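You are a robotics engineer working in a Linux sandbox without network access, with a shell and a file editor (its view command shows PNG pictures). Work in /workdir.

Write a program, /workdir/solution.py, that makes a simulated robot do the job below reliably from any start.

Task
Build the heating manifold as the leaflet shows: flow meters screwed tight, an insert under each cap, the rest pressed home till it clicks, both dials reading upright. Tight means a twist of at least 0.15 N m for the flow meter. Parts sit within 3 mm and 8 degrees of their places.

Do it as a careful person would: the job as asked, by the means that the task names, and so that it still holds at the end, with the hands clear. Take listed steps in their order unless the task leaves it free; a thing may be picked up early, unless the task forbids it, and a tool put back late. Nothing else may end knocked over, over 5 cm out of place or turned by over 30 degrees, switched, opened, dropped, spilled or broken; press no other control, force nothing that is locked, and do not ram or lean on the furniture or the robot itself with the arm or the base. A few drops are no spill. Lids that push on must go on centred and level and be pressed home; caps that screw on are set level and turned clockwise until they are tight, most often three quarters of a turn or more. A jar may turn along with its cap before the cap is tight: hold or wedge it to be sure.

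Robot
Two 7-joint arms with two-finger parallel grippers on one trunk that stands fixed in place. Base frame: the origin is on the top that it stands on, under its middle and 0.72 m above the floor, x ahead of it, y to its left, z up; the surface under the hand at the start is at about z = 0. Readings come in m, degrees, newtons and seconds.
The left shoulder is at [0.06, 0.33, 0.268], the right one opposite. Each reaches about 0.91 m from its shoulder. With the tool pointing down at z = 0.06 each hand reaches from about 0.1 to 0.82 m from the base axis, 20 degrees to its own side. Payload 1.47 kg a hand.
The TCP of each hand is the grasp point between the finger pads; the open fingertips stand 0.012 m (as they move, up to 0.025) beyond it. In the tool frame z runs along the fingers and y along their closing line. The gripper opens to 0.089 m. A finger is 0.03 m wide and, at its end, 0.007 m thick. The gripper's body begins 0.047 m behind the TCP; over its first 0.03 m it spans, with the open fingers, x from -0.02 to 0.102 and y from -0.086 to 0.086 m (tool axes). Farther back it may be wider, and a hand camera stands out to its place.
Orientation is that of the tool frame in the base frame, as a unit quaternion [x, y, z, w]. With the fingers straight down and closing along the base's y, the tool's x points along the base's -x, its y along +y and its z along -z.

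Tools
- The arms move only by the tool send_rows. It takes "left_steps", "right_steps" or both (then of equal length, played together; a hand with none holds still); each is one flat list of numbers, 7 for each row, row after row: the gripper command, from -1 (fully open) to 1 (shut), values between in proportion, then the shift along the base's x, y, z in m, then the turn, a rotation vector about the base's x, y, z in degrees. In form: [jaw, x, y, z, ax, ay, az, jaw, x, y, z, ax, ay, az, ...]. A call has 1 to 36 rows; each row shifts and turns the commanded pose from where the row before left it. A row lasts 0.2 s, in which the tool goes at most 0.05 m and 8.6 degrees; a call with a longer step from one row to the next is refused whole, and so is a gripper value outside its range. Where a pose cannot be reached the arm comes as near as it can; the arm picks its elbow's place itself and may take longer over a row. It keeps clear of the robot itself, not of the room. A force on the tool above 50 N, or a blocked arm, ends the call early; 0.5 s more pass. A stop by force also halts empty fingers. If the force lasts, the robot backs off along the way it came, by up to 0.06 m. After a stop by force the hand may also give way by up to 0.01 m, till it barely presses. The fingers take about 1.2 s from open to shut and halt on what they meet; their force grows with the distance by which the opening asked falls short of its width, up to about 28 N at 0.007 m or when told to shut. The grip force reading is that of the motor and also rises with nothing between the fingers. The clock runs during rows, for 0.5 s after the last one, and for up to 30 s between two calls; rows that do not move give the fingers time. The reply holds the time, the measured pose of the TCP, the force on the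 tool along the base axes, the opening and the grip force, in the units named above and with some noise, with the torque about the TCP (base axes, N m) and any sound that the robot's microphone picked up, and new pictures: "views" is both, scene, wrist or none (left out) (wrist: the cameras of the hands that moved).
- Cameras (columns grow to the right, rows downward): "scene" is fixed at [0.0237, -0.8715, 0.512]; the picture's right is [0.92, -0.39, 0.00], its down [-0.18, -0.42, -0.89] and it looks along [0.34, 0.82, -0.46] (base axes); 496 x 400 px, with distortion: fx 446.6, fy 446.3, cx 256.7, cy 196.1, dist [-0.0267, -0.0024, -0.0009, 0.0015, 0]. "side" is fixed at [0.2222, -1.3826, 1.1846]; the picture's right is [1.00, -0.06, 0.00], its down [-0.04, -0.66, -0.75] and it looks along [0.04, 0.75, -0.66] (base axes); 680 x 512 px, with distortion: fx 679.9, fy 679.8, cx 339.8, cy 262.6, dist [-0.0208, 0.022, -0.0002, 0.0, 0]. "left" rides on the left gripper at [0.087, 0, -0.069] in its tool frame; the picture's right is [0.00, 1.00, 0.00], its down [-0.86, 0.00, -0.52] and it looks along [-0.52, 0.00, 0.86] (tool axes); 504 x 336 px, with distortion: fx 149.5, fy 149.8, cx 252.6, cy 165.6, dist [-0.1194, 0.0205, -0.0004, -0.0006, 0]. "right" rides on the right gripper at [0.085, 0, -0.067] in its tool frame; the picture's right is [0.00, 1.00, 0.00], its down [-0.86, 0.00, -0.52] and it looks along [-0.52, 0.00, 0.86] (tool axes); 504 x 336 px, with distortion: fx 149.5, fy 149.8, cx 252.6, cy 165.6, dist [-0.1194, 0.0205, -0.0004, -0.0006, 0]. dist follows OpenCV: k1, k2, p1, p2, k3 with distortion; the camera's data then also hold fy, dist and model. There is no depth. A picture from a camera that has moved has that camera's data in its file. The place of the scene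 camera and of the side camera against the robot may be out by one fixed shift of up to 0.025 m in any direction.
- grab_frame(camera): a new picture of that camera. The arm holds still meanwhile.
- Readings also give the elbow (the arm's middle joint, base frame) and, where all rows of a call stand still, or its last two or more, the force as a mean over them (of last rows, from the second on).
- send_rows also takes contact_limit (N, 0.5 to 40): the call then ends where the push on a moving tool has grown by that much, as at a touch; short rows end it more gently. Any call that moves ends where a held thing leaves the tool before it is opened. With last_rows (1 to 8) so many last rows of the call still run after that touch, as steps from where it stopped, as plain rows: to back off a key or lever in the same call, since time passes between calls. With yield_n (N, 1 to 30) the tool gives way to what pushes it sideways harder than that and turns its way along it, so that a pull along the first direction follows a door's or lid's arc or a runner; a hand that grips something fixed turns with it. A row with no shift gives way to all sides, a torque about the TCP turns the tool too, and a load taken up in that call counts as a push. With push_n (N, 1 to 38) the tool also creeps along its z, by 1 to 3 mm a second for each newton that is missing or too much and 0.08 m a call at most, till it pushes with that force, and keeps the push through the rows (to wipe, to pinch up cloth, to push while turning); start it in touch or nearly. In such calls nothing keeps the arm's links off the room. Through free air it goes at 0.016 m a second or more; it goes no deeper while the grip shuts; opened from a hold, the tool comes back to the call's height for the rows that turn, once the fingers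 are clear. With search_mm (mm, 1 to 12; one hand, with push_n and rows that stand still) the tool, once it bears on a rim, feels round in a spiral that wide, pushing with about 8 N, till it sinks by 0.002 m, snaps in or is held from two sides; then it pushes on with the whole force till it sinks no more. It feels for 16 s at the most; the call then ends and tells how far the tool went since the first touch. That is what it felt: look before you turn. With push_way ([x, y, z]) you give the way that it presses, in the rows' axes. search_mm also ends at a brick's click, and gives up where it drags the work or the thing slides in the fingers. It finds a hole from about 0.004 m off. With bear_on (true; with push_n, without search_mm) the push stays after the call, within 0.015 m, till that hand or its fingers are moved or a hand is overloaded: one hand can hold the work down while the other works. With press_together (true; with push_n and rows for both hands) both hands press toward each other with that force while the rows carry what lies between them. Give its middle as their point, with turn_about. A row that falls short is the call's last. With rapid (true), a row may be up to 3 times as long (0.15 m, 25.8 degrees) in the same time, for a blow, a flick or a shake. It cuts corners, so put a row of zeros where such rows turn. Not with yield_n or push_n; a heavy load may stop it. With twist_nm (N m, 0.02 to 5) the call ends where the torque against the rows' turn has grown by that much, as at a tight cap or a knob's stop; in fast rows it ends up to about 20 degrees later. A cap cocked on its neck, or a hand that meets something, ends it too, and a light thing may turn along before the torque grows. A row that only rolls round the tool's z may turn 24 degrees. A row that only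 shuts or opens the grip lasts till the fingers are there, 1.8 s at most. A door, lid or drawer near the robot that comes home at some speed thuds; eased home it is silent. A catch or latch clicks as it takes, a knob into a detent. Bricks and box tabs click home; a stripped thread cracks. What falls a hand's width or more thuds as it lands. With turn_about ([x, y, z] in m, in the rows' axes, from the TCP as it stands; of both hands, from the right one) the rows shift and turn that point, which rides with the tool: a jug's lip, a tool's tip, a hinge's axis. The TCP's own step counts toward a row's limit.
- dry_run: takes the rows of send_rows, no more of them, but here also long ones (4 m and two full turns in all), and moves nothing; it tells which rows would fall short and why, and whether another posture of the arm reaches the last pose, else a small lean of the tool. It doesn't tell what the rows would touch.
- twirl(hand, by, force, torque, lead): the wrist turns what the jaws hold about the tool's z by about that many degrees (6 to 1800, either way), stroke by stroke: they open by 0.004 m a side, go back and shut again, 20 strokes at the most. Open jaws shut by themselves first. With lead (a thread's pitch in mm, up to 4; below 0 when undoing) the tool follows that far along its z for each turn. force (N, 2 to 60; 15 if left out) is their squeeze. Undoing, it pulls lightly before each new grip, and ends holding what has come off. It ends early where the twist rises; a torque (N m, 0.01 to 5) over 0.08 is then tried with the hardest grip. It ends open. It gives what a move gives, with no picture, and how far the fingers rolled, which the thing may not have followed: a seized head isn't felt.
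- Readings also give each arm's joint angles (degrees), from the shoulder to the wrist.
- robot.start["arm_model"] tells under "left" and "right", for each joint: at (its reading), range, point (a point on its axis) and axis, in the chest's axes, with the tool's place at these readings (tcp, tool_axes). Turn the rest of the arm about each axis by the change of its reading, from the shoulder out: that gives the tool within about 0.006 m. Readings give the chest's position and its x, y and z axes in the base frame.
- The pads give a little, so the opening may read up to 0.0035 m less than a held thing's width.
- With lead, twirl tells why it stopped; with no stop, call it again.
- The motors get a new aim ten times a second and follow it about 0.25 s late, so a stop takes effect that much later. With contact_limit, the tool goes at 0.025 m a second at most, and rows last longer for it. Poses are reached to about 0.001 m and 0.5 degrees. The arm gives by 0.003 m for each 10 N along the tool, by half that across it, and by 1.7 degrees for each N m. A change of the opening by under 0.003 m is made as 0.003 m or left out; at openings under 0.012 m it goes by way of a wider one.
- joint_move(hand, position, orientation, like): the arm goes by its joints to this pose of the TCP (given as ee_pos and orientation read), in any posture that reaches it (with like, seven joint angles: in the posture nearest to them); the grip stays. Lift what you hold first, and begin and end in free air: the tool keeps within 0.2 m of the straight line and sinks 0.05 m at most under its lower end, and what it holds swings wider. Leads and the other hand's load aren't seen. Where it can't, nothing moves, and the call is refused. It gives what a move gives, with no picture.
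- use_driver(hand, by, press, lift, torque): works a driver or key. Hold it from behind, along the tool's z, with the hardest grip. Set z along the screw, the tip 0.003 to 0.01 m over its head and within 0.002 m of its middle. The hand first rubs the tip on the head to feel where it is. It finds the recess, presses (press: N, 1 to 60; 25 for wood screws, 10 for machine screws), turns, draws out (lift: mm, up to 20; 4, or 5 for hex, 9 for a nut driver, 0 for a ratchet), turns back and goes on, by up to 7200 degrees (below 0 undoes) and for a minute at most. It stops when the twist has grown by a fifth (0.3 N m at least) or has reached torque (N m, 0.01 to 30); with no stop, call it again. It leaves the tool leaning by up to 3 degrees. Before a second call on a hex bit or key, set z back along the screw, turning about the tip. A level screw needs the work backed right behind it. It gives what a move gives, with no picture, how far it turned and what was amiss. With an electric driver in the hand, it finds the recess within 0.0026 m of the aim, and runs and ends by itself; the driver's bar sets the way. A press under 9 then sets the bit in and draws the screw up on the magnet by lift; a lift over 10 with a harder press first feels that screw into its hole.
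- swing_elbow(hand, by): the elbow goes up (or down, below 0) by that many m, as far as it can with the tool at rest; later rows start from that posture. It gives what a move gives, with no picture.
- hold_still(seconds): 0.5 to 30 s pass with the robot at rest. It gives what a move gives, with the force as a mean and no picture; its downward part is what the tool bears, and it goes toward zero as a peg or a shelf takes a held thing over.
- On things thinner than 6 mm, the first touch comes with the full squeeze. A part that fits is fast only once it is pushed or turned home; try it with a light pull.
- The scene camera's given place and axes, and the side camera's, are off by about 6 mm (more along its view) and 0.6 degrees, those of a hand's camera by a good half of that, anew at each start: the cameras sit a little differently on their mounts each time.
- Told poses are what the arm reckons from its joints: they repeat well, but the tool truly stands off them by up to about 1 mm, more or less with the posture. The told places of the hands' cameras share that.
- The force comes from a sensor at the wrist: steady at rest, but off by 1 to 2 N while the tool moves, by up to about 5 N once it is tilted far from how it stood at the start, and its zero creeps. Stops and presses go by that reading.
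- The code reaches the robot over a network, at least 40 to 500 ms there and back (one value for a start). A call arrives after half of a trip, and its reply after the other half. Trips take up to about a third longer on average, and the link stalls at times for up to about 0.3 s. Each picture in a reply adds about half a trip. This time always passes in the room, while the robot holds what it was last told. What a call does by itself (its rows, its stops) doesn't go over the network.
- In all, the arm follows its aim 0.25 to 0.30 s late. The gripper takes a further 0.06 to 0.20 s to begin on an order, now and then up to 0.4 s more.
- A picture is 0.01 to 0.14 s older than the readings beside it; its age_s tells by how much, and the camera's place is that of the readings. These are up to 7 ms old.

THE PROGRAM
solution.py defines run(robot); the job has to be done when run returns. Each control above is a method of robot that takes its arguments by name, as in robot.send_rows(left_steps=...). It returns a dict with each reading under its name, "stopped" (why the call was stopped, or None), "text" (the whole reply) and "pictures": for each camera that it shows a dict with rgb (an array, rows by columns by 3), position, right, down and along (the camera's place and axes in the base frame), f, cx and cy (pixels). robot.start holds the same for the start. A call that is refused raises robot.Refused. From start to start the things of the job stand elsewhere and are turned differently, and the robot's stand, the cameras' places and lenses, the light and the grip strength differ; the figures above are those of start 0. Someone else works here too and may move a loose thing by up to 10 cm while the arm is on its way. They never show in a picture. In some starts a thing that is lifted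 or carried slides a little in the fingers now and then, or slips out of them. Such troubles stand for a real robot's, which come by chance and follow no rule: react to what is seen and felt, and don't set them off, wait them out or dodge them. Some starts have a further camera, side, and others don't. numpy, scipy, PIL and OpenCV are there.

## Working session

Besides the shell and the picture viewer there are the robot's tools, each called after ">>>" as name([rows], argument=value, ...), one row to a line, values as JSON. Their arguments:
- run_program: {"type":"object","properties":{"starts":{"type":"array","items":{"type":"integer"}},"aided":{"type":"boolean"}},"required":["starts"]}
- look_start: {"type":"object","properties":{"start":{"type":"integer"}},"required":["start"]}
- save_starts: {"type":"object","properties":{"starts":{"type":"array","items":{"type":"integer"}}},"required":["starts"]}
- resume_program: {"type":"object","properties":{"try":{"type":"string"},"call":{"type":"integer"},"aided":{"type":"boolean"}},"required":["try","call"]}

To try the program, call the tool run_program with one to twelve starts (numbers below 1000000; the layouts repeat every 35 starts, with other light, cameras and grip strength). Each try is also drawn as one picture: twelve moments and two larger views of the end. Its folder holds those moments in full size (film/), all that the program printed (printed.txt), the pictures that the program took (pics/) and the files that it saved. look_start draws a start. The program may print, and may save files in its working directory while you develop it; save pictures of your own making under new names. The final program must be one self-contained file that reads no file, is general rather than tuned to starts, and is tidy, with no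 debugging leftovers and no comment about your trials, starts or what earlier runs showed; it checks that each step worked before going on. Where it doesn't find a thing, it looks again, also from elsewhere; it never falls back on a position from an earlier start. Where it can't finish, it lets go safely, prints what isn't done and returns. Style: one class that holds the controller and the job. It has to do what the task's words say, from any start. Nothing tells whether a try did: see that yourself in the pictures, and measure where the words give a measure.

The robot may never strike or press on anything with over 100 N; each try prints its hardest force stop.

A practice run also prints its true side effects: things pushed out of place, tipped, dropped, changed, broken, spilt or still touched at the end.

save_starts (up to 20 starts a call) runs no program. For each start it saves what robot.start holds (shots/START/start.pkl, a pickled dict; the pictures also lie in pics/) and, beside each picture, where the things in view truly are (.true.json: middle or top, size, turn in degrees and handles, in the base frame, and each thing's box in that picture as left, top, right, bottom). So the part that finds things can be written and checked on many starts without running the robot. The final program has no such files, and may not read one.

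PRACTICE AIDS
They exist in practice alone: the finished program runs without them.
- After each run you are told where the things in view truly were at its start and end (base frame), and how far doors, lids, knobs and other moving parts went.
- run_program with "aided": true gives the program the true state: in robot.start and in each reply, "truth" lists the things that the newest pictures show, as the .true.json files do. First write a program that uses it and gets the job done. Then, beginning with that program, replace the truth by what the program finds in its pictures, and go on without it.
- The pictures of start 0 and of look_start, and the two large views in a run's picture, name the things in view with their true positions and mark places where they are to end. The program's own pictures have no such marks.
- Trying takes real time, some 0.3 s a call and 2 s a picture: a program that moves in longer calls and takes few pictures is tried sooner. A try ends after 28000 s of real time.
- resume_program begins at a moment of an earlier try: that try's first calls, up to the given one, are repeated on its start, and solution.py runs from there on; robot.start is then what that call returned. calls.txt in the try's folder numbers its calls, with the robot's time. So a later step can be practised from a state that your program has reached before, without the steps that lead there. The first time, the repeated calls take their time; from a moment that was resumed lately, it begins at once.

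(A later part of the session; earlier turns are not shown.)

```bash
cd /workdir/src; sed -n 1,330p f_job.py
```

```text
    # ---------------------------------------------------------------- planning grasps

    @staticmethod
    def cheapest(options):
        return min(options, key=lambda option: option.cost, default=None)

    def grasp(self, grip, yaw, lean=0, offset=0.0):
        """The tool's pose on an upright part, with the part's axis this far along the fingers' width."""
        pose, tip = self.pose(yaw=yaw, pitch=180 + lean), self.fingertip(grip.width)
        pose[:3, 3] = -pose[:3, :3] @ (offset, 0, tip - 0.006)
        corners = self.apply(pose, [(-FINGER_HALF, 0, tip), (FINGER_HALF, 0, tip)])
        return self.shifted(pose, UP * (grip.tip - corners[:, 2].min()))

    def styles(self, grips):
        """The ways to lean and shift these grips so that the fingers still cover enough, the plainest first."""
        styles = []
        for grip in grips:
            for lean, offset in product(range(-grip.lean, grip.lean + 1, 15), grip.offsets):
                edge = self.apply(self.grasp(grip, 0, lean, offset), (offset, 0, self.fingertip(grip.width)))
                if grip.top - edge[2] > 0.0042:
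                    price = 1.5 * abs(lean) + 4000 * (abs(offset) - abs(grip.offsets[0])) + 20 * grips.index(grip)
                    styles.append(Record(grip=grip, lean=lean, offset=offset, price=price))
        return sorted(styles, key=lambda style: style.price)

    def station(self, hand, pose, width, room, load=np.zeros((0, 4)), least_lift=0.055):
        """How an arm gets straight down to a pose from free air above it, and at what cost; None where it can't."""
        tool = self.tool_balls(width)
        placed = self.moved_balls(pose, tool)
        shaft = [placed[FINGER_BALLS:] + (0, 0, lift, 0.008) for lift in np.arange(0.04, 0.21 - pose[2, 3], 0.04)]
        gaps = self.gaps(room, np.concatenate([placed] + shaft)).min(0)
        if gaps.min() < 0.0005:
            return None
        crowding = ((np.maximum(0.008 - gaps, 0) / 0.001) ** 2).sum()
        hover = self.free_above(pose, np.r_[tool, load], room, least_lift)
        joints, cost = self.postures(hand, pose)
        options = []
        for flipped in (False, True):
            family = np.flatnonzero((np.abs(joints[:, 4]) > 90) == flipped)
            if not len(family):
                continue
            best = family[cost[family].argmin()]
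            above = self.posture_near(hand, hover, joints[best])
            if above is None or np.abs(above - joints[best]).max() > 45:
                continue
            balls = self.arm_balls(hand, [joints[best], above])
            gap = min(self.gaps(room, balls[:, :12], False).min(), self.gaps(room, balls[:, 12:]).min())
            if gap > 0.008:
                effort = cost[best] + 30 * flipped + 0.3 * np.abs(above - joints[best]).max()
                options.append(Record(hand=hand, pose=pose, hover=hover, joints=above, width=width,
                                      cost=crowding + effort + 1000 * max(0.03 - gap, 0)))
        return self.cheapest(options)

    def free_above(self, pose, balls, room, least_lift):
        """The lowest pose straight above this one at which the gripper is well clear of everything."""
        for lift in np.arange(least_lift, 0.13, 0.01):
            if self.gaps(room, self.moved_balls(self.shifted(pose, lift * UP), balls), False)[:, :-3].min() > 0.012:
                break
        return self.shifted(pose, lift * UP)

    def place_options(self, hand, job, part, hold, grip):
        """The stations at which a hand that holds a part like this can seat it."""
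        room, turns = self.room(hand, part), job.turns or np.array(ALL_ROUND) - self.yaw(job.seat @ np.linalg.inv(hold))
        poses = [job.seat @ self.pose(yaw=turn, pitch=job.tilt) @ np.linalg.inv(hold) for turn in turns]
        stations = [self.station(hand, pose, grip.width + 0.009, room, self.part_balls(part, hold), job.travel + 0.02)
                    for pose in poses]
        return [self.burden(station, job.failures) for station in stations if station]

    def burden(self, station, failures):
        """Makes a station dearer for each like one that has failed."""
        for hand, pose in failures:
            if hand == station.hand:
                same_way = pose[:3, 2] @ station.pose[:3, 2] > 0.99 and pose[:3, 0] @ station.pose[:3, 0] > 0.5
                station.cost += 15 + 60 * same_way + 300 * self.alike(pose, station.pose, 0.02, 10)
        return station

    def pick_options(self, hand, part, style):
        """The stations at which a hand can take a part in this style."""
        room = self.room(hand, part)
        stand = part.pose if part.kind == 'handle' else self.pose(*part.pose[:3, 3])
        for yaw in style.grip.yaws:
            pose = stand @ self.grasp(style.grip, yaw, style.lean, style.offset)
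            for spare, price in ((0.012, 0), (0.007, 60)):
                station = self.station(hand, pose, style.grip.width + spare, room)
                if station:
                    there = self.alike(self.tool(hand), station.hover, 0.015, 8)
                    station.cost += style.price + price + 25 * (hand != self.active) + 15 * (not there) \
                        + 0.05 * np.linalg.norm(station.joints - self.joints(hand))
                    yield Record(**vars(self.burden(station, part.failures)), part=part, grip=style.grip, there=there)
                    break

    def plan_pick(self, job, parts):
        """The best grasp on one of these parts, among those that can also seat it."""
        best = None
        for style in self.styles([GRIPS[job.kind]] + BLADE_GRIPS * (job.kind == 'handle' and not job.fitting)):
            if best and style.price > best.cost - 25:
                break
            for hand in MIRROR:
                places = None
                for part in parts:
                    if self.reach(hand, part.pose[:2, 3]) > 0.72 + 0.004 * abs(style.lean):
                        continue
                    for plan in self.pick_options(hand, part, style):
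                        if best and plan.cost > best.cost:
                            continue
                        if places is None or job.kind in KEYED:
                            hold = np.linalg.inv(plan.pose) @ part.pose
                            places = self.place_options(hand, job, part, hold, style.grip)
                        plan.cost += min((place.cost + 0.05 * np.linalg.norm(place.joints - plan.joints)
                                          for place in places), default=np.inf)
                        if plan.cost < (best.cost if best else np.inf):
                            best = plan
                            best.style = (style.grip.width, round(self.yaw(plan.pose)), style.lean, style.offset)  #D
        return best

    @staticmethod
    def skin(shape):
        """Points spread all over a thing."""
        return np.concatenate([np.linspace(piece.points, np.roll(piece.points, len(piece.points) // step, 0), 12)
                               for piece in shape for step in (2, 4)], 1).reshape(-1, 3)

    def pinches(self, points, offsets):
        """The offsets and depths at which the pads take these points, with the span that they close on and how much
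        of that span lies on their very edges, from where a part is squeezed out."""
        x, y, z = points.T
        for offset, depth in product(offsets, (0.008, 0.004, 0.001)):
            inside = np.minimum(FINGER_HALF - np.abs(x + offset), depth - z)
            sure, near = y[inside > 0.003], y[inside > -0.001]
            if len(sure) and np.ptp(sure) > max(np.ptp(near) - 0.008, 0.004):
                yield offset, depth, (near.min(), near.max()), np.ptp(near) - np.ptp(sure)

    def rescue_grasps(self, part, job):
        """The ways to hold a fallen part that keep the gripper off the bench, both here and at a job's tilt."""
        height = self.lying_height(part.shape, part.tilt)
        now, then = self.lying(part.shape, 0, 0, height, 0, part.tilt), self.pose(z=job.seat[2, 3], pitch=job.tilt)
        yaws, leans, offsets = (0, 180), range(-75, 76, 15), (*OFFSETS, -0.014, 0.014, -0.018, 0.018)
        if abs(job.tilt - part.tilt) < 1 and not self.stands_round(part):  # any grip will do, also close along a bar
            yaws = np.array(ALL_ROUND) + self.yaw(self.manifold) - self.yaw(part.pose)
            leans, offsets = (0, -8, 8, -15, 15, -30, 30, -45, 45), np.linspace(-0.03, 0.03, 25)
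        skin, grasps = self.skin(part.shape), []
        for yaw, lean in product(yaws, leans):
            seen = np.linalg.inv(self.pose(0, 0, height, yaw, 180 + lean)) @ now
            for offset, depth, span, brink in self.pinches(self.apply(seen, skin), offsets):
                grip = Record(width=span[1] - span[0])
                closed = grip.width if yaw % 180 == 0 else min(GRIPS[part.kind].width, grip.width)
                hold = self.pose(offset, -np.mean(span), self.fingertip(closed) - depth) @ seen
                balls, tools = self.tool_balls(closed), [pose @ np.linalg.inv(hold) for pose in (now, then)]
                gaps = np.array([(self.apply(tool, balls[:, :3])[:, 2] - balls[:, 3]).min() for tool in tools])
                if gaps.min() > 0.0008:
                    price = 150 * sum(1 + tool[2, 2] for tool in tools) + 3000 * abs(offset) - 7000 * depth \
                        + 8000 * np.maximum(0.004 - gaps, 0).sum() + min(abs((yaw + 90) % 180 - 90), 45) + 30000 * brink
                    grasps.append(Record(grip=grip, hold=hold, price=price))
                    grasps[-1].style = (round(yaw), lean, offset, depth)  #D
                    grasps[-1].brink = brink  #D
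        return sorted(grasps, key=lambda grasp: grasp.price)

    @staticmethod
    def stands_round(part):
        """Whether a part looks the same from all sides."""
        return part.tilt % 180 == 0 and part.kind != 'handle'

    def plan_rescue(self, part, tilt):
        """The best grasp on a fallen part with which a hand can lay it on a free spot at this tilt."""
        middle, best = self.apply(part.pose, part.shape[0].points.mean(0)), None
        headings = range(0, 360, 30) if self.stands_round(part) else [self.yaw(part.pose)]
        rooms = {hand: self.room(hand, part) for hand in MIRROR}
        jobs = {hand: list(self.free_spots(part, tilt, hand)) for hand in MIRROR}
        for grasp, hand in product(self.rescue_grasps(part, jobs[self.active][0]), MIRROR):
            if best and grasp.price > best.cost - 25:
                break
            poses = [self.lying(part.shape, *middle, yaw, part.tilt) @ np.linalg.inv(grasp.hold) for yaw in headings]
            picks = [self.station(hand, pose, grasp.grip.width + 0.01, rooms[hand]) for pose in poses]
            pick = self.cheapest(self.burden(pick, part.failures) for pick in picks if pick)
            if pick is None or best and pick.cost + grasp.price > best.cost - 15:
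                continue
            for job in jobs[hand]:
                places = self.place_options(hand, job, part, grasp.hold, grasp.grip)
                if places:
                    pick.cost += grasp.price + min(place.cost for place in places)
                    best = self.cheapest(filter(None, [best, Record(**vars(pick), **vars(grasp), part=part, job=job)]))
                    break
        return best

    def plan_next_rescue(self, part):
        """The plan that lays a fallen part on a free spot as upright as one grip allows."""
        # A part without a stem rights itself from a tilt near one in which it can lie.
        slants = (0,) if KINDS[part.kind].rest else (0, 25, 45)
        rests = [rest for rest in KINDS[part.kind].tilts if rest < part.tilt - 20]
        tilts = [rest + slant for rest in rests for slant in slants[:2 + rest // 90]]
        # After a failed try, it is first moved as it lies, for which far more grips will do.
        failed = sum(np.linalg.norm(pose[:2, 3] - part.pose[:2, 3]) < 0.06 for _, pose in part.failures)
        tilts.insert(0 if failed % 2 else len(tilts), part.tilt)
        return next(filter(None, (self.plan_rescue(part, tilt) for tilt in tilts)), None)

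    def way_out(self, hand, part):
        """The sideways shift after which a gripped part rises clear of the manifold."""
        columns = np.array(self.columns(self.steel_shape(), self.manifold))
        outline = self.apply(part.pose, np.concatenate([piece.points for piece in part.shape])) + 0.009 * UP
        room, tool = self.room(hand, part), self.moved_balls(self.tool(hand), self.tool_balls(self.opening(hand)))
        best, least = np.zeros(3), min(self.gaps(room, tool).min(), 0.002) - 0.0005
        for distance in np.arange(0.002, 0.03, 0.002):
            gap = self.column_gaps(columns, outline + best).min()
            if gap > (0.002 if KINDS[part.kind].rest else 0.007):
                break
            for shift in distance * self.turn(2, ALL_ROUND)[:, :, 0]:
                wider = self.column_gaps(columns, outline + shift).min()
                if wider > gap and self.gaps(room, tool + (*shift[:2], 0.002, 0)).min() > least:
                    best, gap = shift, wider
        return best

    # ---------------------------------------------------------------- the job

    def locate(self, overviews):
        """Takes close views of the manifold that these views show; tells whether the cameras calibrate on it."""
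        for view in overviews:
            self.note_bench(view)
        self.manifold, views = self.spot_manifold(overviews), []
        if self.manifold is None:
            return False
        for hand in MIRROR:
            self.take_over(hand)
            own = []
            for y, height in ((-0.22, 0.2), (-0.05, 0.135), (0.05, 0.15), (0.22, 0.2)):
                own += filter(None, [self.look_at(hand, self.apply(self.manifold, (0, y, 0)), height, own[-2:])])
            views += own
        for view in views:
            self.note_bench(view)
        if not views or self.calibrate(views) < 0.6:
            self.manifold, self.mount = None, {hand: np.zeros(6) for hand in MIRROR}
            return False
        for view in views:
            self.notice(view)
        return True

    def survey(self):
        """Finds the manifold, from other places too if the first pictures don't show it."""
        for hand in MIRROR:
            self.set_jaws(hand, FULL_OPENING)
        overviews = [self.first_views[hand] for hand in MIRROR]
        for y in (0.15, -0.15, 0.35, -0.35):
            if self.locate(overviews):
                return
            self.take_over('left' if y > 0 else 'right')
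            view = self.look_at(self.active, (0.3, y, 0), 0.33)
            overviews = overviews[-1:] + ([view] if view else [])
        raise RuntimeError('the manifold was not found')

    def search(self, job, height=0.2):
        """Looks over the bench until all the parts that this job and its like still need are found."""
        needed = sum(not other.done for other in self.jobs if (other.kind, other.colour) == (job.kind, job.colour))
        side = 1 if job.kind in ('flow meter', 'valve insert') else -1
        for x, y in SEARCH_SPOTS:
            if len(self.loose(job)) >= needed:
                return
            view = self.view_of(self.apply(self.manifold, (x, side * y, 0)), height)
            if view:
                self.notice(view)

    def view_of(self, spot, height, unlike=(), share=0):
        """A view of a spot by the hand that gets there best."""
        def awkward(hand):
            reach = self.reach(hand, spot)
            return max(reach - 0.6, 0.2 - reach, 0) + 0.02 * (hand != self.active)

        views = (self.look_at(hand, spot, height, unlike, share) for hand in sorted(MIRROR, key=awkward))
        return next(filter(None, views), None)

    def holds(self, hand, grip):
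        return -0.005 < self.opening(hand) - grip.width < 0.003

    def approach(self, job):
        """Brings a hand above a part for the job and measures the part from there; gives the grasp's plan."""
        plan = self.plan_pick(job, self.loose(job))
        for _ in range(5):
            if plan is None:
                return None
            hand, part = plan.hand, plan.part
            self.log('plan', hand, part.kind, part.pose[:3, 3], plan.style, round(plan.cost), plan.joints)  #D
            self.take_over(hand)
            self.set_jaws(hand, plan.width)
            if self.travel(hand, plan.joints, plan.hover):
                view = self.take_view(hand)
                self.notice(view)
                self.check(part, 'hover')  #D
                if part.view is view:
                    width, plan = plan.width, self.plan_pick(job, [part])
                    if plan and plan.there and plan.width == width:
                        return plan
                    continue
                if part.failures:
                    self.forget(part)
            part.failures.append((hand, plan.pose))
            plan = self.plan_pick(job, self.loose(job))
        return None

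    def still_there(self, hand, part):
        """Looks at a part between the open fingers: whether it is where it was, and if so, where exactly."""
        view, cover = self.take_view(hand), self.cover()
        seen = self.measure(view, part.kind, part.colour, part.pose, cover, True)
        if seen is None:
            return bool(part.failures) or self.shown(view, part, cover) < 0.6
        self.log('low', (seen.pose - part.pose)[:3, 3] @ view.tool[:3, :3] * 1000, seen.share, seen.count, self.yaw(seen.pose))  #D
        self.check(seen, 'low')  #D
        shift = self.difference(seen.pose, part.pose)[0]
        if np.linalg.norm(shift) > 0.005:
            return False
        part.pose = self.shifted(seen.pose, shift / 2)
        return True

    def fetch(self, job):
        """Picks up a part for the job, and tells whether a hand holds it."""
        plan = self.approach(job)
        if plan and not self.take(plan):
            self.notice(self.take_view(plan.hand))
        return self.held is not None

    def take(self, plan):
        """Goes down from above a part, grips it and raises it into free air; tells whether that worked."""
        hand, part = plan.hand, plan.part
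        above = self.shifted(plan.pose, UP * (self.tool(hand)[2, 3] - plan.pose[2, 3]))
        down = self.glide(hand, [above, plan.pose], 0.005, True, contact_limit=6)
        ready = down and (part.astray or self.still_there(hand, part))
        part.failures.append((hand, plan.pose))
        if ready:
            self.set_jaws(hand, 0)
            part.grip = Record(width=max(self.opening(hand) + 0.001, 0.008)) if part.astray else plan.grip
            if self.holds(hand, part.grip):
                part.hold = plan.hold if part.astray else np.linalg.inv(self.tool(hand)) @ part.pose
                self.lift(hand, part)
                return True
            self.set_jaws(hand, plan.width)
```

```bash
cd /workdir/src; sed -n 330,760p f_job.py
```

```text
            self.set_jaws(hand, plan.width)
        self.log('MISSED')  #D
        self.glide(hand, [above], 0.012)
        return False

    def lift(self, hand, part):
        """Raises a gripped part into free air."""
        part.hold[1, 3] *= part.astray
        aside = self.shifted(self.tool(hand), self.way_out(hand, part) + 0.002 * UP)
        self.held = part
        self.glide(hand, [aside, self.free_above(aside, self.carried_balls(hand), self.room(hand), 0.04)], 0.012)

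    def check_hold(self, hand):
        """Measures how far the part has slid down or tipped between the fingers, and how a dial has turned."""
        part, view = self.held, self.take_view(hand)
        start, across = view.tool @ part.hold, view.tool[:3, 1]
        pads = view.tool @ self.pose(z=self.fingertip(part.grip.width) - 0.006)

        def pose_of(numbers):
            tipped = pads @ self.pose(pitch=tilt + numbers[2]) @ np.linalg.inv(pads) @ start
            return self.shifted(tipped, numbers[0] * across + numbers[1] * UP)

        self.check(Record(kind=part.kind, pose=start), 'held')  #D
        best, seen, pose = 0.55, start, start
        for tilt in (0, -20, 20, -40, 40, -60, 60) if part.kind == 'handle' else (0,):
            spread = (0.001, 0.004, 6.0 * (part.kind == 'handle'))
            numbers, share, _ = self.fit([view], part.shape, pose_of, spread, None, (6, 4, 3, 2, 1.5, 1.5))
            self.log('hold', tilt, numbers * (1000, 1000, 1), share)  #D
            if share > best:
                best, seen = share, pose_of(numbers)
                pose = pose_of((0, min(numbers[1], 0), numbers[2] * (abs(tilt + numbers[2]) > 4)))
            if best > 0.8:
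                break
        turn = self.dial_turn(view, seen) if part.kind == 'thermometer' else 0
        part.hold = np.linalg.inv(view.tool) @ pose @ self.pose(yaw=turn)

    def carry(self, hand, job):
        """Brings the held part above its place; gives the station there and the tool's pose with the part seated."""
        part = self.held
        for _ in range(3):
            options = self.holds(hand, part.grip) and self.place_options(hand, job, part, part.hold, part.grip)
            if not options:
                break
            plan = min(options, key=lambda place: place.cost + 0.05 * np.linalg.norm(place.joints - self.joints(hand)))
            self.log('place', job.kind, job.seat[:3, 3], round(plan.cost), plan.joints)  #D
            job.failures.append((hand, plan.pose))
            if not self.travel(hand, plan.joints, plan.hover) or not self.holds(hand, part.grip):
                continue
            if not part.astray:
                self.check_hold(hand)
            seat = job.seat
            if job.kind not in KEYED or not job.fitting:
                seat = self.pose(*seat[:3, 3], self.yaw(self.tool(hand) @ part.hold), job.tilt)
            home = seat @ np.linalg.inv(part.hold)
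            if self.alike(home, plan.pose, 0.02, 8):
                return plan, home
        return None, None

    def feed(self, hand, job, home):
        """Lowers the held part into its place, feeling for the hole at a rim; gives how far short it stops."""
        def short():
            return self.tool(hand)[2, 3] - home[2, 3] - job.catch

        self.glide(hand, [self.shifted(home, UP * (job.catch - 0.001))], 0.002, contact_limit=4)
        if not job.travel:
            return 0
        if short() > 0.0025:
            self.rows(hand, np.zeros((2, 6)), push_n=10, search_mm=3 + len(job.failures[:4]), push_way=[0, 0, -1])
        return short()

    def press(self, hand, job, idle):
        """Presses the held part ever harder till it clicks, else tries it with a light pull; tells whether it sits."""
        for force in (12, 18, 24, 30, 36, 36) if job.kind in CLICKING else (8,):
            if not self.clicked:
                self.bear(hand, force, idle)
        self.log('pressed', self.force(hand) - idle, self.clicked)  #D
        self.bear(hand, 0, idle)
        if self.clicked or job.kind not in CLICKING:
            return True
        self.bear(hand, -6, idle)
        fast = self.force(hand)[2] - idle[2] < -4
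        self.log('PULLED', self.force(hand) - idle)  #D
        self.bear(hand, 0, idle)
        return fast

    def seat(self, hand, job, home):
        """Feeds the held part in and presses it home, with a new grip if it sticks half way; tells whether it sits."""
        grip, idle, self.clicked = self.held.grip, self.force(hand), False
        for last in (False, True):
            short = self.feed(hand, job, home)
            if not self.holds(hand, grip):
                break
            if short <= min(0.5 * (job.travel - job.catch), 0.005) and (not job.fitting or self.press(hand, job, idle)):
                return True
            if last or short + job.catch > job.travel - 0.006:
                break
            self.log('REGRIP', short)  #D
            self.set_jaws(hand, grip.width + 0.009)
            self.glide(hand, [self.shifted(home, UP * (job.catch + np.clip(short, 0, 0.003)))], 0.005, True)
            self.set_jaws(hand, 0)
        return False

    def install(self, job):
        """Carries the held part to its place, seats it and lets go of it; tells whether all that worked."""
        hand, part = self.active, self.held
        plan, home = self.carry(hand, job)
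        if plan is None:
            return False
        mouth = self.shifted(home, UP * (job.travel + 0.005))
        self.glide(hand, [self.shifted(mouth, 0.01 * UP), mouth], 0.005, True, contact_limit=6)
        if not (self.holds(hand, part.grip) and self.seat(hand, job, home)):
            self.log('NOT SEATED', (self.tool(hand) - home)[:3, 3] * 1000)  #D
            self.take_view(hand)  #D
            self.check(Record(kind=part.kind, pose=self.tool(hand) @ part.hold), 'stuck')  #D
            self.glide(hand, [self.shifted(self.tool(hand), UP * (plan.hover[2, 3] - self.tool(hand)[2, 3]))], 0.012)
            return False
        self.log('seated', (self.tool(hand) - home)[:3, 3] * 1000)  #D
        self.set_jaws(hand, plan.width)
        self.held, part.fitted, part.pose = None, job.fitting, home @ part.hold
        job.done = not (job.fitting and job.kind == 'flow meter') or self.tighten(hand, part)
        self.glide(hand, [self.free_above(self.tool(hand), self.carried_balls(hand), self.room(hand), 0.055)])
        seen = self.measure(self.take_view(hand), part.kind, part.colour, part.pose, self.cover(part), True)  #D
        self.log('fitted', seen and ((seen.pose - part.pose)[:3, 3] * 1000, round(seen.share, 2), seen.count, round(self.yaw(seen.pose), 1)))  #D
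        self.check(part, 'fitted')  #D
        if job.fitting and job.kind in KEYED:
            job.done = self.points_right(hand, job, part)
        return True

    def points_right(self, hand, job, part):
        """Looks whether a fitted dial or handle is at its place and points the way that the leaflet shows."""
        seen = self.measure(self.take_view(hand), part.kind, part.colour, job.seat, self.cover(part), True)
        return seen is not None and self.alike(seen.pose, job.seat, 0.008, MOST_TURN)

    def tighten(self, hand, part):
        """Screws in the flow meter between the open fingers, and tells whether it came tight."""
        stand = self.pose(*part.pose[:3, 3] + KINDS[part.kind].catch * UP)
        self.glide(hand, [stand @ self.grasp(part.grip, self.yaw(self.tool(hand)))], 0.005, True)
        turned, tight = 0, False
        for _ in range(4):
            reply = self.call('twirl', hand=hand, by=1800, torque=TIGHT, lead=THREAD_PITCH)
            self.jaw[hand] = 1 - 2 * self.opening(hand) / FULL_OPENING
            turned += reply.get('fingers rolled', 0)
            tight = 'twist' in str(reply['stopped']) and turned > 0.8 * THREAD_TURN
            if tight or turned > 1.8 * THREAD_TURN:
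                break
        self.log('TIGHT' if tight else 'NOT TIGHT', turned)  #D
        return tight

    def laying_job(self, part, pose):
        """A job that only sets a part down in about this pose, on the bench or in the hole of its block."""
        rest = KINDS[part.kind].rest
        travel = BLOCK_TOP - rest if rest and not part.astray and abs(pose[2, 3] - rest) < 0.001 else 0
        turns = (0, -30, 30) if part.kind == 'handle' or pose[2, 2] < 0.98 else None
        return Record(kind=part.kind, colour=part.colour, seat=self.pose(*pose[:3, 3], self.yaw(pose)),
                      tilt=self.pitch(pose), turns=turns, travel=travel, catch=0 if travel else -0.005, failures=[],
                      fitting=False, done=False)

    def free_spots(self, part, tilt=0, hand=None):
        """Jobs that lay a part on a free piece of the bench, the handiest first, for one hand if that is given."""
        spots = self.plane(np.arange(-0.1, 0.09, 0.02), np.arange(-0.5, 0.5, 0.02), 0).reshape(-1, 3)
        spots = self.apply(self.manifold, spots)
        frame = self.columns([self.box('grey', (-BAR, BAR), (VENT_SOCKET, SPINDLE), (0, 0.01))], self.manifold)
        gaps = self.column_gaps(np.r_[self.room(self.active, part).columns, BASES, frame], spots).min(1)
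        gaps = np.min([gaps, self.leaflet_gaps(spots), self.left_edge - spots[:, 1] - 0.05], axis=0)
        merit = np.minimum(gaps, 0.1 if part.astray else 0.07) - 0.1 * np.linalg.norm(spots - part.pose[:3, 3], axis=1)
        if hand:
            reach = np.array([[self.reach(arm, spot) for spot in spots] for arm in (hand, self.other(hand))])
            merit -= 0.4 * np.maximum(reach[0] - 0.65, 0) + np.maximum(0.25 - reach.min(0), 0)
        # A fallen part may drop the last bit, unless it is to stand on its stem.
        height = self.lying_height(part.shape, tilt) + 0.004 * (part.astray and (tilt > 0 or not KINDS[part.kind].rest))
        for _ in range(3):
            spot = spots[merit.argmax()]
            merit[np.linalg.norm(spots - spot, axis=1) < 0.1] = -1
            yield self.laying_job(part, self.lying(part.shape, *spot[:2], height, 0, tilt))

    def put_down(self):
        """Sets the held part back where it was taken, or else on a free spot, or at the worst right where it is."""
        part = self.held
        self.log('PUT DOWN', part.kind)  #D
        for job in [self.laying_job(part, part.pose), *self.free_spots(part, part.tilt, self.active)]:
            if not self.still_held() or self.install(job):
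                break
        if self.still_held():
            self.let_go()
        self.doubt(part)

    def let_go(self):
        """Lowers the held part till it touches whatever lies below the hand, and leaves it there."""
        hand, start = self.active, self.tool(self.active)
        self.log('LET GO', self.held.kind)  #D
        self.glide(hand, [self.shifted(start, -start[2, 3] * UP)], 0.005, contact_limit=4)
        self.set_jaws(hand, self.opening(hand) + 0.012)
        self.held, self.fallen = None, start[:3, 3] * (1, 1, 0)
        self.glide(hand, [start], 0.012)

    def doubt(self, part):
        """Notes that a part has to be found anew, since it may lie in any way."""
        self.forget(part)
        if self.fallen is None:
            self.fallen = part.pose[:3, 3] * (1, 1, 0)

    def still_held(self):
        """Whether a part is in the hand; where one has slipped out, the spot below the hand is noted."""
        part, hand = self.held, self.active
        if part and not self.holds(hand, part.grip) and self.opening(hand) > 0.002:  # it is caught by another piece
            self.log('SHIFTED', part.kind, self.opening(hand))  #D
            part.astray, part.grip = True, Record(width=self.opening(hand) + 0.001)
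            part.hold = self.shifted(part.hold, -0.012 * self.tool(hand)[2, :3])
        elif part and not self.holds(hand, part.grip):
            self.log('LOST', self.held.kind)  #D
            self.take_view(self.active)  #D
            self.log('TRUTH', [(t['name'], t['centre'], t['tilt']) for t in self.truth or [] if self.held.kind in t['name']])  #D
            self.forget(part)
            self.held, self.fallen = None, self.tool(hand)[:3, 3] * (1, 1, 0)
        return self.held is not None

    def rescue(self, part):
        """Lays a fallen part on a free spot, as upright as one grip allows; tells whether there was a grip to try."""
        plan = self.plan_next_rescue(part)
        if plan is None:
            self.log('NO RESCUE')  #D
            return False
        self.log('RESCUE', plan.hand, round(part.tilt), round(plan.job.tilt), plan.style, round(plan.cost), plan.job.seat[:3, 3], plan.joints)  #D
        self.take_over(plan.hand)
        self.set_jaws(plan.hand, plan.width)
        if not self.travel(plan.hand, plan.joints, plan.hover):
            part.failures.append((plan.hand, plan.pose))
        elif self.take(plan) and self.still_held() and not self.install(plan.job):
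            self.put_down()
        return True

    def recover(self, job, hidden=False):
        """Finds a job's part that has fallen, and stands it up where it can be taken; a hidden one is moved anyway."""
        for part in self.parts:
            if part.astray and (part.kind, part.colour) == (job.kind, job.colour):
                self.doubt(part)
        failures = []
        for _ in range(8):
            spot, self.fallen = job.seat[:3, 3] * (1, 1, 0) if self.fallen is None else self.fallen, None
            part = self.find_stray(job, spot)
            if part is None:
                self.log('NOT FOUND')  #D
                return
            self.check(part, 'FOUND')  #D
            self.parts.append(part)
            part.astray, part.failures = True, failures
            ready = part.tilt == 0 and self.plan_pick(job, [part])
            if (hidden or not ready) and self.rescue(part):
                self.doubt(part)
                hidden = False
            elif ready:
                part.astray, part.failures = False, []
                return

    def room_when_fitted(self, job):
        """The parts as they will stand when a job's turn has come."""
        earlier = self.jobs[:next(i for i, other in enumerate(self.jobs) if other is job)]
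        fitted = [Record(shape=self.shape(other.kind, other.colour), pose=other.seat, fitted=True) for other in earlier]
        return [part for part in self.loose() if part.kind == job.kind] + fitted

    def make_room(self, job):
        """Lays a job's part aside where the parts fitted before it would hem it in."""
        self.search(job)
        present, self.parts = self.parts, self.room_when_fitted(job)
        plan = self.plan_pick(job, self.loose(job))
        self.parts = present
        cost = plan.cost if plan else np.inf
        if not self.loose(job) or cost < HEMMED_IN:
            return
        for aside in self.free_spots(self.loose(job)[0]):
            plan = self.plan_pick(aside, self.loose(job))
            self.log('ASIDE', job.colour, cost, plan and plan.cost)  #D
            if plan and plan.cost < min(cost - 30, 2 * HEMMED_IN) and self.carry_out(aside, 3):
                for part in self.loose(job):
                    part.failures.clear()
                return

    def carry_out(self, job, tries=6):
        """Fetches a part and seats it, trying anew after a miss; tells whether it has been set in its place."""
        for attempt in range(tries):
            self.search(job, (0.2, 0.16, 0.26)[attempt % 3])
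            if not self.loose(job) and attempt > 0:
                self.recover(job, hidden=attempt > 1)
                if not self.loose(job):
                    break
            if not self.fetch(job):
                continue
            for _ in range(2):
                if self.still_held() and not self.held.astray and self.install(job):
                    return True
            if self.still_held():
                self.put_down()
            if self.fallen is not None:
                self.recover(job)
        return False

    def build(self):
        """Does the jobs in the leaflet's order, and then tries once more those that are left."""
        self.survey()
        for job in self.jobs:
            job.seat = self.manifold @ job.seat
        # A handle may have to be laid aside at the start, once the ports are filled, and when its own turn has come.
        handles = [job for job in self.jobs if job.kind == 'handle']
        stages = [next(job for job in self.jobs if job.kind == kind) for kind in ('flow meter', 'air vent')]
        for job in 2 * self.jobs:
            if job.placed or job.after and not job.after.done:
                continue
            for handle in handles:
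                if not handle.placed and any(job is due for due in (*stages, handle)):
                    self.make_room(handle)
            self.log('JOB', job.kind, job.colour)  #D
            job.placed = self.carry_out(job)

    def run(self):
        """Does the whole job, takes the hands clear and names what is left undone."""
        try:
            self.build()
        except (RuntimeError, ValueError, self.robot.Refused) as trouble:
            print('Stopped:', trouble)
            if self.held:
                self.put_down()
        if self.active:
            self.park(self.active)
        for job in self.jobs:
            if not job.done:
                print('Not done:', job.name)
```

```bash
cd /workdir/src; cat a_head.py; cat mk.sh fin.sh
```

```text
"""Builds the heating manifold: finds the parts with the hand cameras and fits them in the leaflet's order.

Lengths are in m and angles in degrees. A pose is a 4 x 4 matrix in the base frame.
"""
import heapq
import re  #D
from functools import partial
from itertools import product
from types import SimpleNamespace as Record

import cv2
import numpy as np
from scipy.spatial.transform import Rotation

# The arms, as they stand with all joints at zero, measured from the shoulder. The left one mirrors the right one.
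MIRROR = {'right': 1, 'left': -1}
SHOULDER = np.array([0.06, -0.33, 0.268])
PIVOTS = np.array([(0, 0, 0), (0, 0, 0), (0, 0, 0.293), (0.0525, 0, 0.293), (-0.025, 0, 0.6355), (-0.025, 0, 0.6355),
                   (-0.101, 0, 0.7)])
TOOL_POINT = np.array([-0.101, 0, 0.8807])
LOWEST = np.array([-168, -110, -168, 28, -166, -88, -166])
HIGHEST = np.array([168, 110, 168, 175, 166, 170, 166])
PARKED = np.array([0, -20, 0, 60, 0, 140, 0.0])
LINKS = [  # joints before the link, its two ends, its radius
    (2, (0, 0.06, 0), (0, 0, 0.17), 0.052), (3, (0, 0, 0.17), (0.0525, -0.015, 0.293), 0.05),
    (4, (0.0525, -0.06, 0.293), (-0.025, 0, 0.45), 0.05), (5, (-0.025, 0, 0.45), (-0.025, -0.065, 0.6355), 0.043),
    (6, (-0.025, 0, 0.6355), (-0.101, -0.015, 0.6355), 0.044), (6, (-0.101, 0, 0.62), (-0.101, 0, 0.74), 0.042)]
BASES = [(0.06, y, 0, 0, 0, radius, top) for y in (-0.33, 0.33) for radius, top in ((0.066, 0.03), (0.056, 0.32))]
TRUNK = [(0, 0, 0, 0, 0, 0.07, 0.1), (-0.03, 0, 0, 0.03, 0, 0.035, 1.0)]
BODY = [(x, y, z, radius) for xs, half, count, z, radius in (  # balls that cover the gripper's body and its camera
    ((-0.011, 0.011), 0.037, 5, -0.055, 0.013), ((0,), 0.027, 4, -0.074, 0.027), ((0,), 0.022, 3, -0.098, 0.032),
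    ((0,), 0.017, 2, -0.125, 0.038), ((0,), 0, 1, -0.155, 0.048), ((-0.042,), 0.018, 3, -0.093, 0.02),
    ((0.055,), 0, 1, -0.107, 0.014), ((0.087,), 0.004, 2, -0.082, 0.021))
    for x in xs for y in np.linspace(-half, half, count)]
FULL_OPENING, FINGER_HALF, FINGER_BALLS = 0.0888, 0.015, 126
CAMERA = (0.086, 0, -0.068)  # the place of a hand's camera in its tool's frame
GIVE = np.array([0.00015, 0.00015, 0.0003])  # m for each N, along the tool's axes

# The manifold, from its middle on the bench: bars at x = +-BAR, everything else along y.
BAR = 0.065
PORTS = (-0.0825, -0.0275, 0.0275, 0.0825)
VENT_SOCKET, DIAL_SOCKET, SPINDLE = -0.145, 0.145, 0.2075
LEAFLET_LEAN, LEAFLET_HALF, LEAFLET_HEIGHT = 30, 0.21, 0.27

# The parts, with heights from their own foot. rest: the foot as laid out; seat: the foot when fitted; mouth: the foot
# where it first meets its place; catch: how far above its seat it stops under a light push; tilts: how it can lie.
KINDS = {'flow meter': Record(rest=0.012, seat=0.065, mouth=0.077, catch=0.0047, tilts=(0, 90)),
         'valve insert': Record(rest=0.006, seat=0.0655, mouth=0.083, catch=0.0, tilts=(0, 78, 126)),
         'cap': Record(rest=0.0, seat=0.075, mouth=0.1, catch=0.001, tilts=(0, 90, 180)),
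         'air vent': Record(rest=0.014, seat=0.0655, mouth=0.077, catch=0.001, tilts=(0, 90, 180)),
         'thermometer': Record(rest=0.006, seat=0.065, mouth=0.085, catch=0.001, tilts=(0, 54, 90, 180)),
         'handle': Record(rest=0.0, seat=0.071, mouth=0.082, catch=0.001, tilts=(0, 90, 180))}

# How each is gripped. width: between the jaws; tip and top: the band that the fingers take; lean: how far the tool may
# lean; yaws: how it may be turned; offsets: where the part's axis may lie along the fingers' width.
ALL_ROUND, OFFSETS = range(0, 360, 15), (0, -0.005, 0.005, -0.009, 0.009)
GRIPS = {'flow meter': Record(width=0.027, tip=0.0185, top=0.0345, lean=0, yaws=ALL_ROUND, offsets=OFFSETS),
         'valve insert': Record(width=0.022, tip=0.0205, top=0.029, lean=15, yaws=ALL_ROUND, offsets=OFFSETS),
         'cap': Record(width=0.035, tip=0.008, top=0.029, lean=45, yaws=ALL_ROUND, offsets=OFFSETS),
         'air vent': Record(width=0.029, tip=0.024, top=0.047, lean=30, yaws=ALL_ROUND, offsets=OFFSETS),
         'thermometer': Record(width=0.04, tip=0.022, top=0.034, lean=15, yaws=ALL_ROUND, offsets=OFFSETS),
         'handle': Record(width=0.016, tip=0.003, top=0.0155, lean=30, yaws=(-90, 90), offsets=OFFSETS)}
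# Shallow grips that only serve to lay a hemmed-in handle aside: across the ends of its blade, and on half of the blade.
BLADE_GRIPS = [
    Record(width=0.054, tip=0.011, top=0.019, lean=30, yaws=(0, 180), offsets=OFFSETS),
    Record(width=0.007, tip=0.011, top=0.019, lean=0, yaws=(-90, 90), offsets=(-0.027, 0.027, -0.034, 0.034))]
KEYED, MOST_TURN = ('thermometer', 'handle'), 8  # these have to point the right way, to within this angle
CLICKING = ('cap', 'air vent', 'thermometer', 'handle')
BLOCK_TOP = 0.024  # the height of the wooden blocks in which parts with a stem stand ready
HEMMED_IN = 150  # the cost of a grasp from which on it is worth laying the part aside first
SEARCH_SPOTS = [  # a round of looks over the bench, from the manifold's middle
    (-0.04, 0.38), (-0.14, 0.27), (0.09, 0.3), (-0.1, 0.46), (0.07, 0.46), (-0.15, 0.1), (0, 0.1),
    (-0.15, -0.1), (0, -0.1), (0.12, 0), (-0.1, -0.35), (0.07, -0.35), (0, 0.58), (0, -0.52)]
DIAL_MARKS = np.array([  # the hub, the figures and the needle: angle from the dial's top, radius, darkness
    (0, 0, 1.0), (0, 0.009, 1.0), (-67.5, 0.009, 1.0), (-135, 0.009, 1.0), (135, 0.009, 0.7), (180, 0.011, 1.2),
    (67.5, 0.003, 0.5), (67.5, 0.006, 0.6), (67.5, 0.009, 1.2), (67.5, 0.012, 0.5)])
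TIGHT = 0.3  # N m: twice the twist that the task asks for
THREAD_PITCH, THREAD_TURN = 1.5, 1080  # mm a turn, and the turn from the thread's start to its end

# How much of red, green and blue tells a colour from what lies around it.
TINT = {'brass': (1.0, 0.0, -1.0), 'gilt': (-0.3, 1.3, -1.0), 'gold': (-0.3, 1.3, -1.0), 'red': (1.0, -1.4, 0.0),
        'blue': (-0.8, -0.2, 1.0), 'black': (-0.33, -0.33, -0.33), 'white': (0.0, 0.0, 1.0), 'grey': (0.0, 0.0, 0.5)}
HUES = {'red': 1, 'blue': 2, 'gilt': 3, 'gold': 3, 'brass': 3, 'grey': 4, 'white': 4, 'hollow': 5, 'glass': 6,
        'black': 7}
FREE_ROWS = 262  # below these rows, a hand camera sees its own gripper
CELL, BENCH_CELL = 0.002, 0.005  # the grids of the maps of the parts and of the bench
UP = np.array([0.0, 0.0, 1.0])


class ManifoldBuilder:
    """The controller of both arms and the job that they do."""

    def __init__(self, robot):
        self.robot = robot
        self.state = dict(robot.start)
        self.jaw = {hand: 1 - 2 * min(self.state[hand + '_gripper_width'] / FULL_OPENING, 1) for hand in MIRROR}
        self.mount = {hand: np.zeros(6) for hand in MIRROR}
        self.trail = {hand: [] for hand in MIRROR}
        self.dice = np.random.default_rng(0)
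        self.active = None
        self.held = None
        self.fallen = None
        self.manifold = None
        self.parts = []
        self.jobs = self.list_jobs()
        self.bench_x, self.bench_y = np.arange(0, 0.8, BENCH_CELL), np.arange(-1.0, 1.2, BENCH_CELL)
        self.bench = np.zeros((len(self.bench_x), len(self.bench_y)), bool)
        self.leaflet = None
        self.left_edge = self.far_edge = 1.2
        self.cells_x, self.cells_y = np.arange(0.02, 0.62, CELL), np.arange(-1.0, 1.1, CELL)
        self.wood = np.zeros((len(self.cells_x), len(self.cells_y)), np.uint8)
        self.blocks = []
        self.clicked = False
        self.first_views = {hand: self.make_view(hand, robot.start['pictures'][hand]) for hand in MIRROR}

    def list_jobs(self):
        """The jobs in the leaflet's order, with their seats as seen from the manifold."""
        places = [('flow meter', 'red', BAR, y) for y in PORTS]
        places += [(kind, colour, -BAR, y) for kind, colour in (('valve insert', None), ('cap', 'blue')) for y in PORTS]
        places += [('air vent', None, x, VENT_SOCKET) for x in (BAR, -BAR)]
        places += [(kind, colour, x, y) for kind, y in (('thermometer', DIAL_SOCKET), ('handle', SPINDLE))
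                   for colour, x in (('red', BAR), ('blue', -BAR))]
        jobs = []
        for kind, colour, x, y in places:
            data = KINDS[kind]
            port = f', port {PORTS.index(y) + 1}' if y in PORTS else ''
            name = f"{kind} on the {'far' if x > 0 else 'near'} bar{port}"
            jobs.append(Record(name=name, kind=kind, colour=colour, seat=self.pose(x, y, data.seat), catch=data.catch,
                               travel=data.mouth - data.seat, after=jobs[-len(PORTS)] if kind == 'cap' else None,
                               tilt=0, turns=(0,) if kind in KEYED else None, fitting=True, placed=False, done=False,
                               failures=[]))
        return jobs

    # ---------------------------------------------------------------- geometry

    @staticmethod
    def turn(axis, angle):
        """Rotation matrices about one of the three axes."""
        angle = np.radians(np.asarray(angle, float))
        i, j = (axis + 1) % 3, (axis + 2) % 3
        matrix = np.zeros(angle.shape + (3, 3))
        matrix[..., axis, axis] = 1
        matrix[..., i, i] = matrix[..., j, j] = np.cos(angle)
        matrix[..., j, i] = np.sin(angle)
        matrix[..., i, j] = -np.sin(angle)
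        return matrix

    def pose(self, x=0.0, y=0.0, z=0.0, yaw=0.0, pitch=0.0):
        matrix = np.eye(4)
        matrix[:3, :3] = self.turn(2, yaw) @ self.turn(1, pitch)
        matrix[:3, 3] = x, y, z
        return matrix

    @staticmethod
    def shifted(pose, by):
        pose = pose.copy()
        pose[:3, 3] += by
        return pose

    @staticmethod
    def apply(pose, points):
        return np.asarray(points, float) @ pose[:3, :3].T + pose[:3, 3]

    @staticmethod
    def yaw(pose):
        return np.degrees(np.arctan2(-pose[0, 1], pose[1, 1]))

    @staticmethod
    def pitch(pose):
        return np.degrees(np.arctan2(-pose[2, 0], pose[2, 2]))

    @staticmethod
    def difference(first, last):
        """The shift and the rotation vector that lead from one pose to another."""
        return last[:3, 3] - first[:3, 3], Rotation.from_matrix(last[:3, :3] @ first[:3, :3].T).as_rotvec(degrees=True)

    def alike(self, first, last, distance, angle):
        shift, twist = self.difference(first, last)
        return np.linalg.norm(shift) < distance and np.linalg.norm(twist) < angle

    @staticmethod
    def disc(colour, radius, low, high, x=0.0, y=0.0, traced=True):
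        """A convex piece of a thing: an upright cylinder."""
        a = np.linspace(0, 2 * np.pi, 32, endpoint=False)
        ring = np.c_[x + radius * np.cos(a), y + radius * np.sin(a)]
        points = np.r_[np.c_[ring, np.full(32, low)], np.c_[ring, np.full(32, high)]]
        return Record(colour=colour, traced=traced, points=points, column=(x, y, 0, 0, radius, high))

    @staticmethod
    def box(colour, xs, ys, zs, traced=True):
        """A convex piece of a thing: a box between these limits."""
        points = np.array([(x, y, z) for x in xs for y in ys for z in zs], float)
        return Record(colour=colour, traced=traced, points=points,
                      column=(np.mean(xs), np.mean(ys), np.ptp(xs) / 2, np.ptp(ys) / 2, 0, max(zs)))

    def shape(self, kind, colour=None):
        """The pieces of a part, the main one first. The traced ones give the outline that the cameras follow."""
        disc, box, rest = self.disc, self.box, partial(self.disc, traced=False)
        if kind == 'flow meter':
            return [disc('red', 0.0135, 0.0185, 0.0345), rest('glass', 0.0065, 0.0345, 0.064),
                    rest('gilt', 0.0115, 0.012, 0.0185), rest('gilt', 0.0065, 0, 0.012)]
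        if kind == 'valve insert':
            return [disc('gilt', 0.0105, 0.018, 0.0288), disc('gold', 0.0105, 0.0288, 0.029),
                    rest('grey', 0.002, 0.029, 0.035), rest('gilt', 0.007, 0, 0.018)]
        if kind == 'cap':
            return [disc('blue', 0.0175, 0, 0.029), rest('hollow', 0.013, 0, 0.0001)]
        if kind == 'air vent':
            return [rest('grey', 0.014, 0.014, 0.047), disc('grey', 0.014, 0.047, 0.0475),
                    disc('black', 0.0047, 0.048, 0.056), rest('grey', 0.0055, 0, 0.014)]
        if kind == 'thermometer':
            return [disc(colour, 0.02, 0.02, 0.034), disc('white', 0.017, 0.034, 0.0342), rest('grey', 0.005, 0, 0.02)]
        return [box(colour, (-0.0035, 0.0035), (-0.027, 0.027), (0.008, 0.019)),
                box(colour, (-0.0075, 0.0075), (-0.009, 0.009), (0, 0.0155)),
                box('hollow', (-0.0017, 0.0017), (-0.003, 0.003), (0, 0.0001), False)]

    def brass_shape(self):
        """The brass ports and spindles of the manifold."""
        pieces = []
        for y in PORTS:
            pieces += [self.disc('brass', 0.0135, 0.063, 0.0764, BAR, y),
                       self.disc('brass', 0.017, 0.063, 0.075, -BAR, y),
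                       self.disc('brass', 0.0135, 0.075, 0.0824, -BAR, y)]
        return pieces + [self.box('brass', (x - 0.0025, x + 0.0025), (SPINDLE - 0.004, SPINDLE + 0.004), (0.072, 0.082))
                         for x in (-BAR, BAR)]

    def steel_shape(self, lengths=1):
        """The bars of the manifold, each in so many lengths, their sockets and the straps that they stand on."""
        pieces = [self.box('grey', (-0.11, 0.11), (y - 0.012, y + 0.012), (0, 0.008)) for y in (-0.11, 0.11)]
        cuts = np.linspace(-0.17, 0.18, lengths + 1)
        for x in (-BAR, BAR):
            pieces += [self.box('grey', (x - 0.017, x + 0.017), ends, (0.029, 0.063)) for ends in zip(cuts, cuts[1:])]
            pieces += [self.box('grey', (x - 0.014, x + 0.014), (-0.178, -0.17), (0.032, 0.06)),
                       self.box('grey', (x - 0.021, x + 0.021), (0.175, 0.24), (0.026, 0.066)),
                       self.disc('grey', 0.011, 0.063, 0.077, x, VENT_SOCKET),
                       self.disc('grey', 0.0105, 0.063, 0.085, x, DIAL_SOCKET)]
        return pieces

cd /workdir/src; cat a_head.py b_arm.py c_see.py d_fit.py e_find.py e_stray.py f_job.py y_log.py ${1:-z_run.py} > ../solution.py
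cd /workdir/src; cat a_head.py b_arm.py c_see.py d_fit.py e_find.py e_stray.py f_job.py z_run.py | grep -v '#D$' > ../solution.py
```

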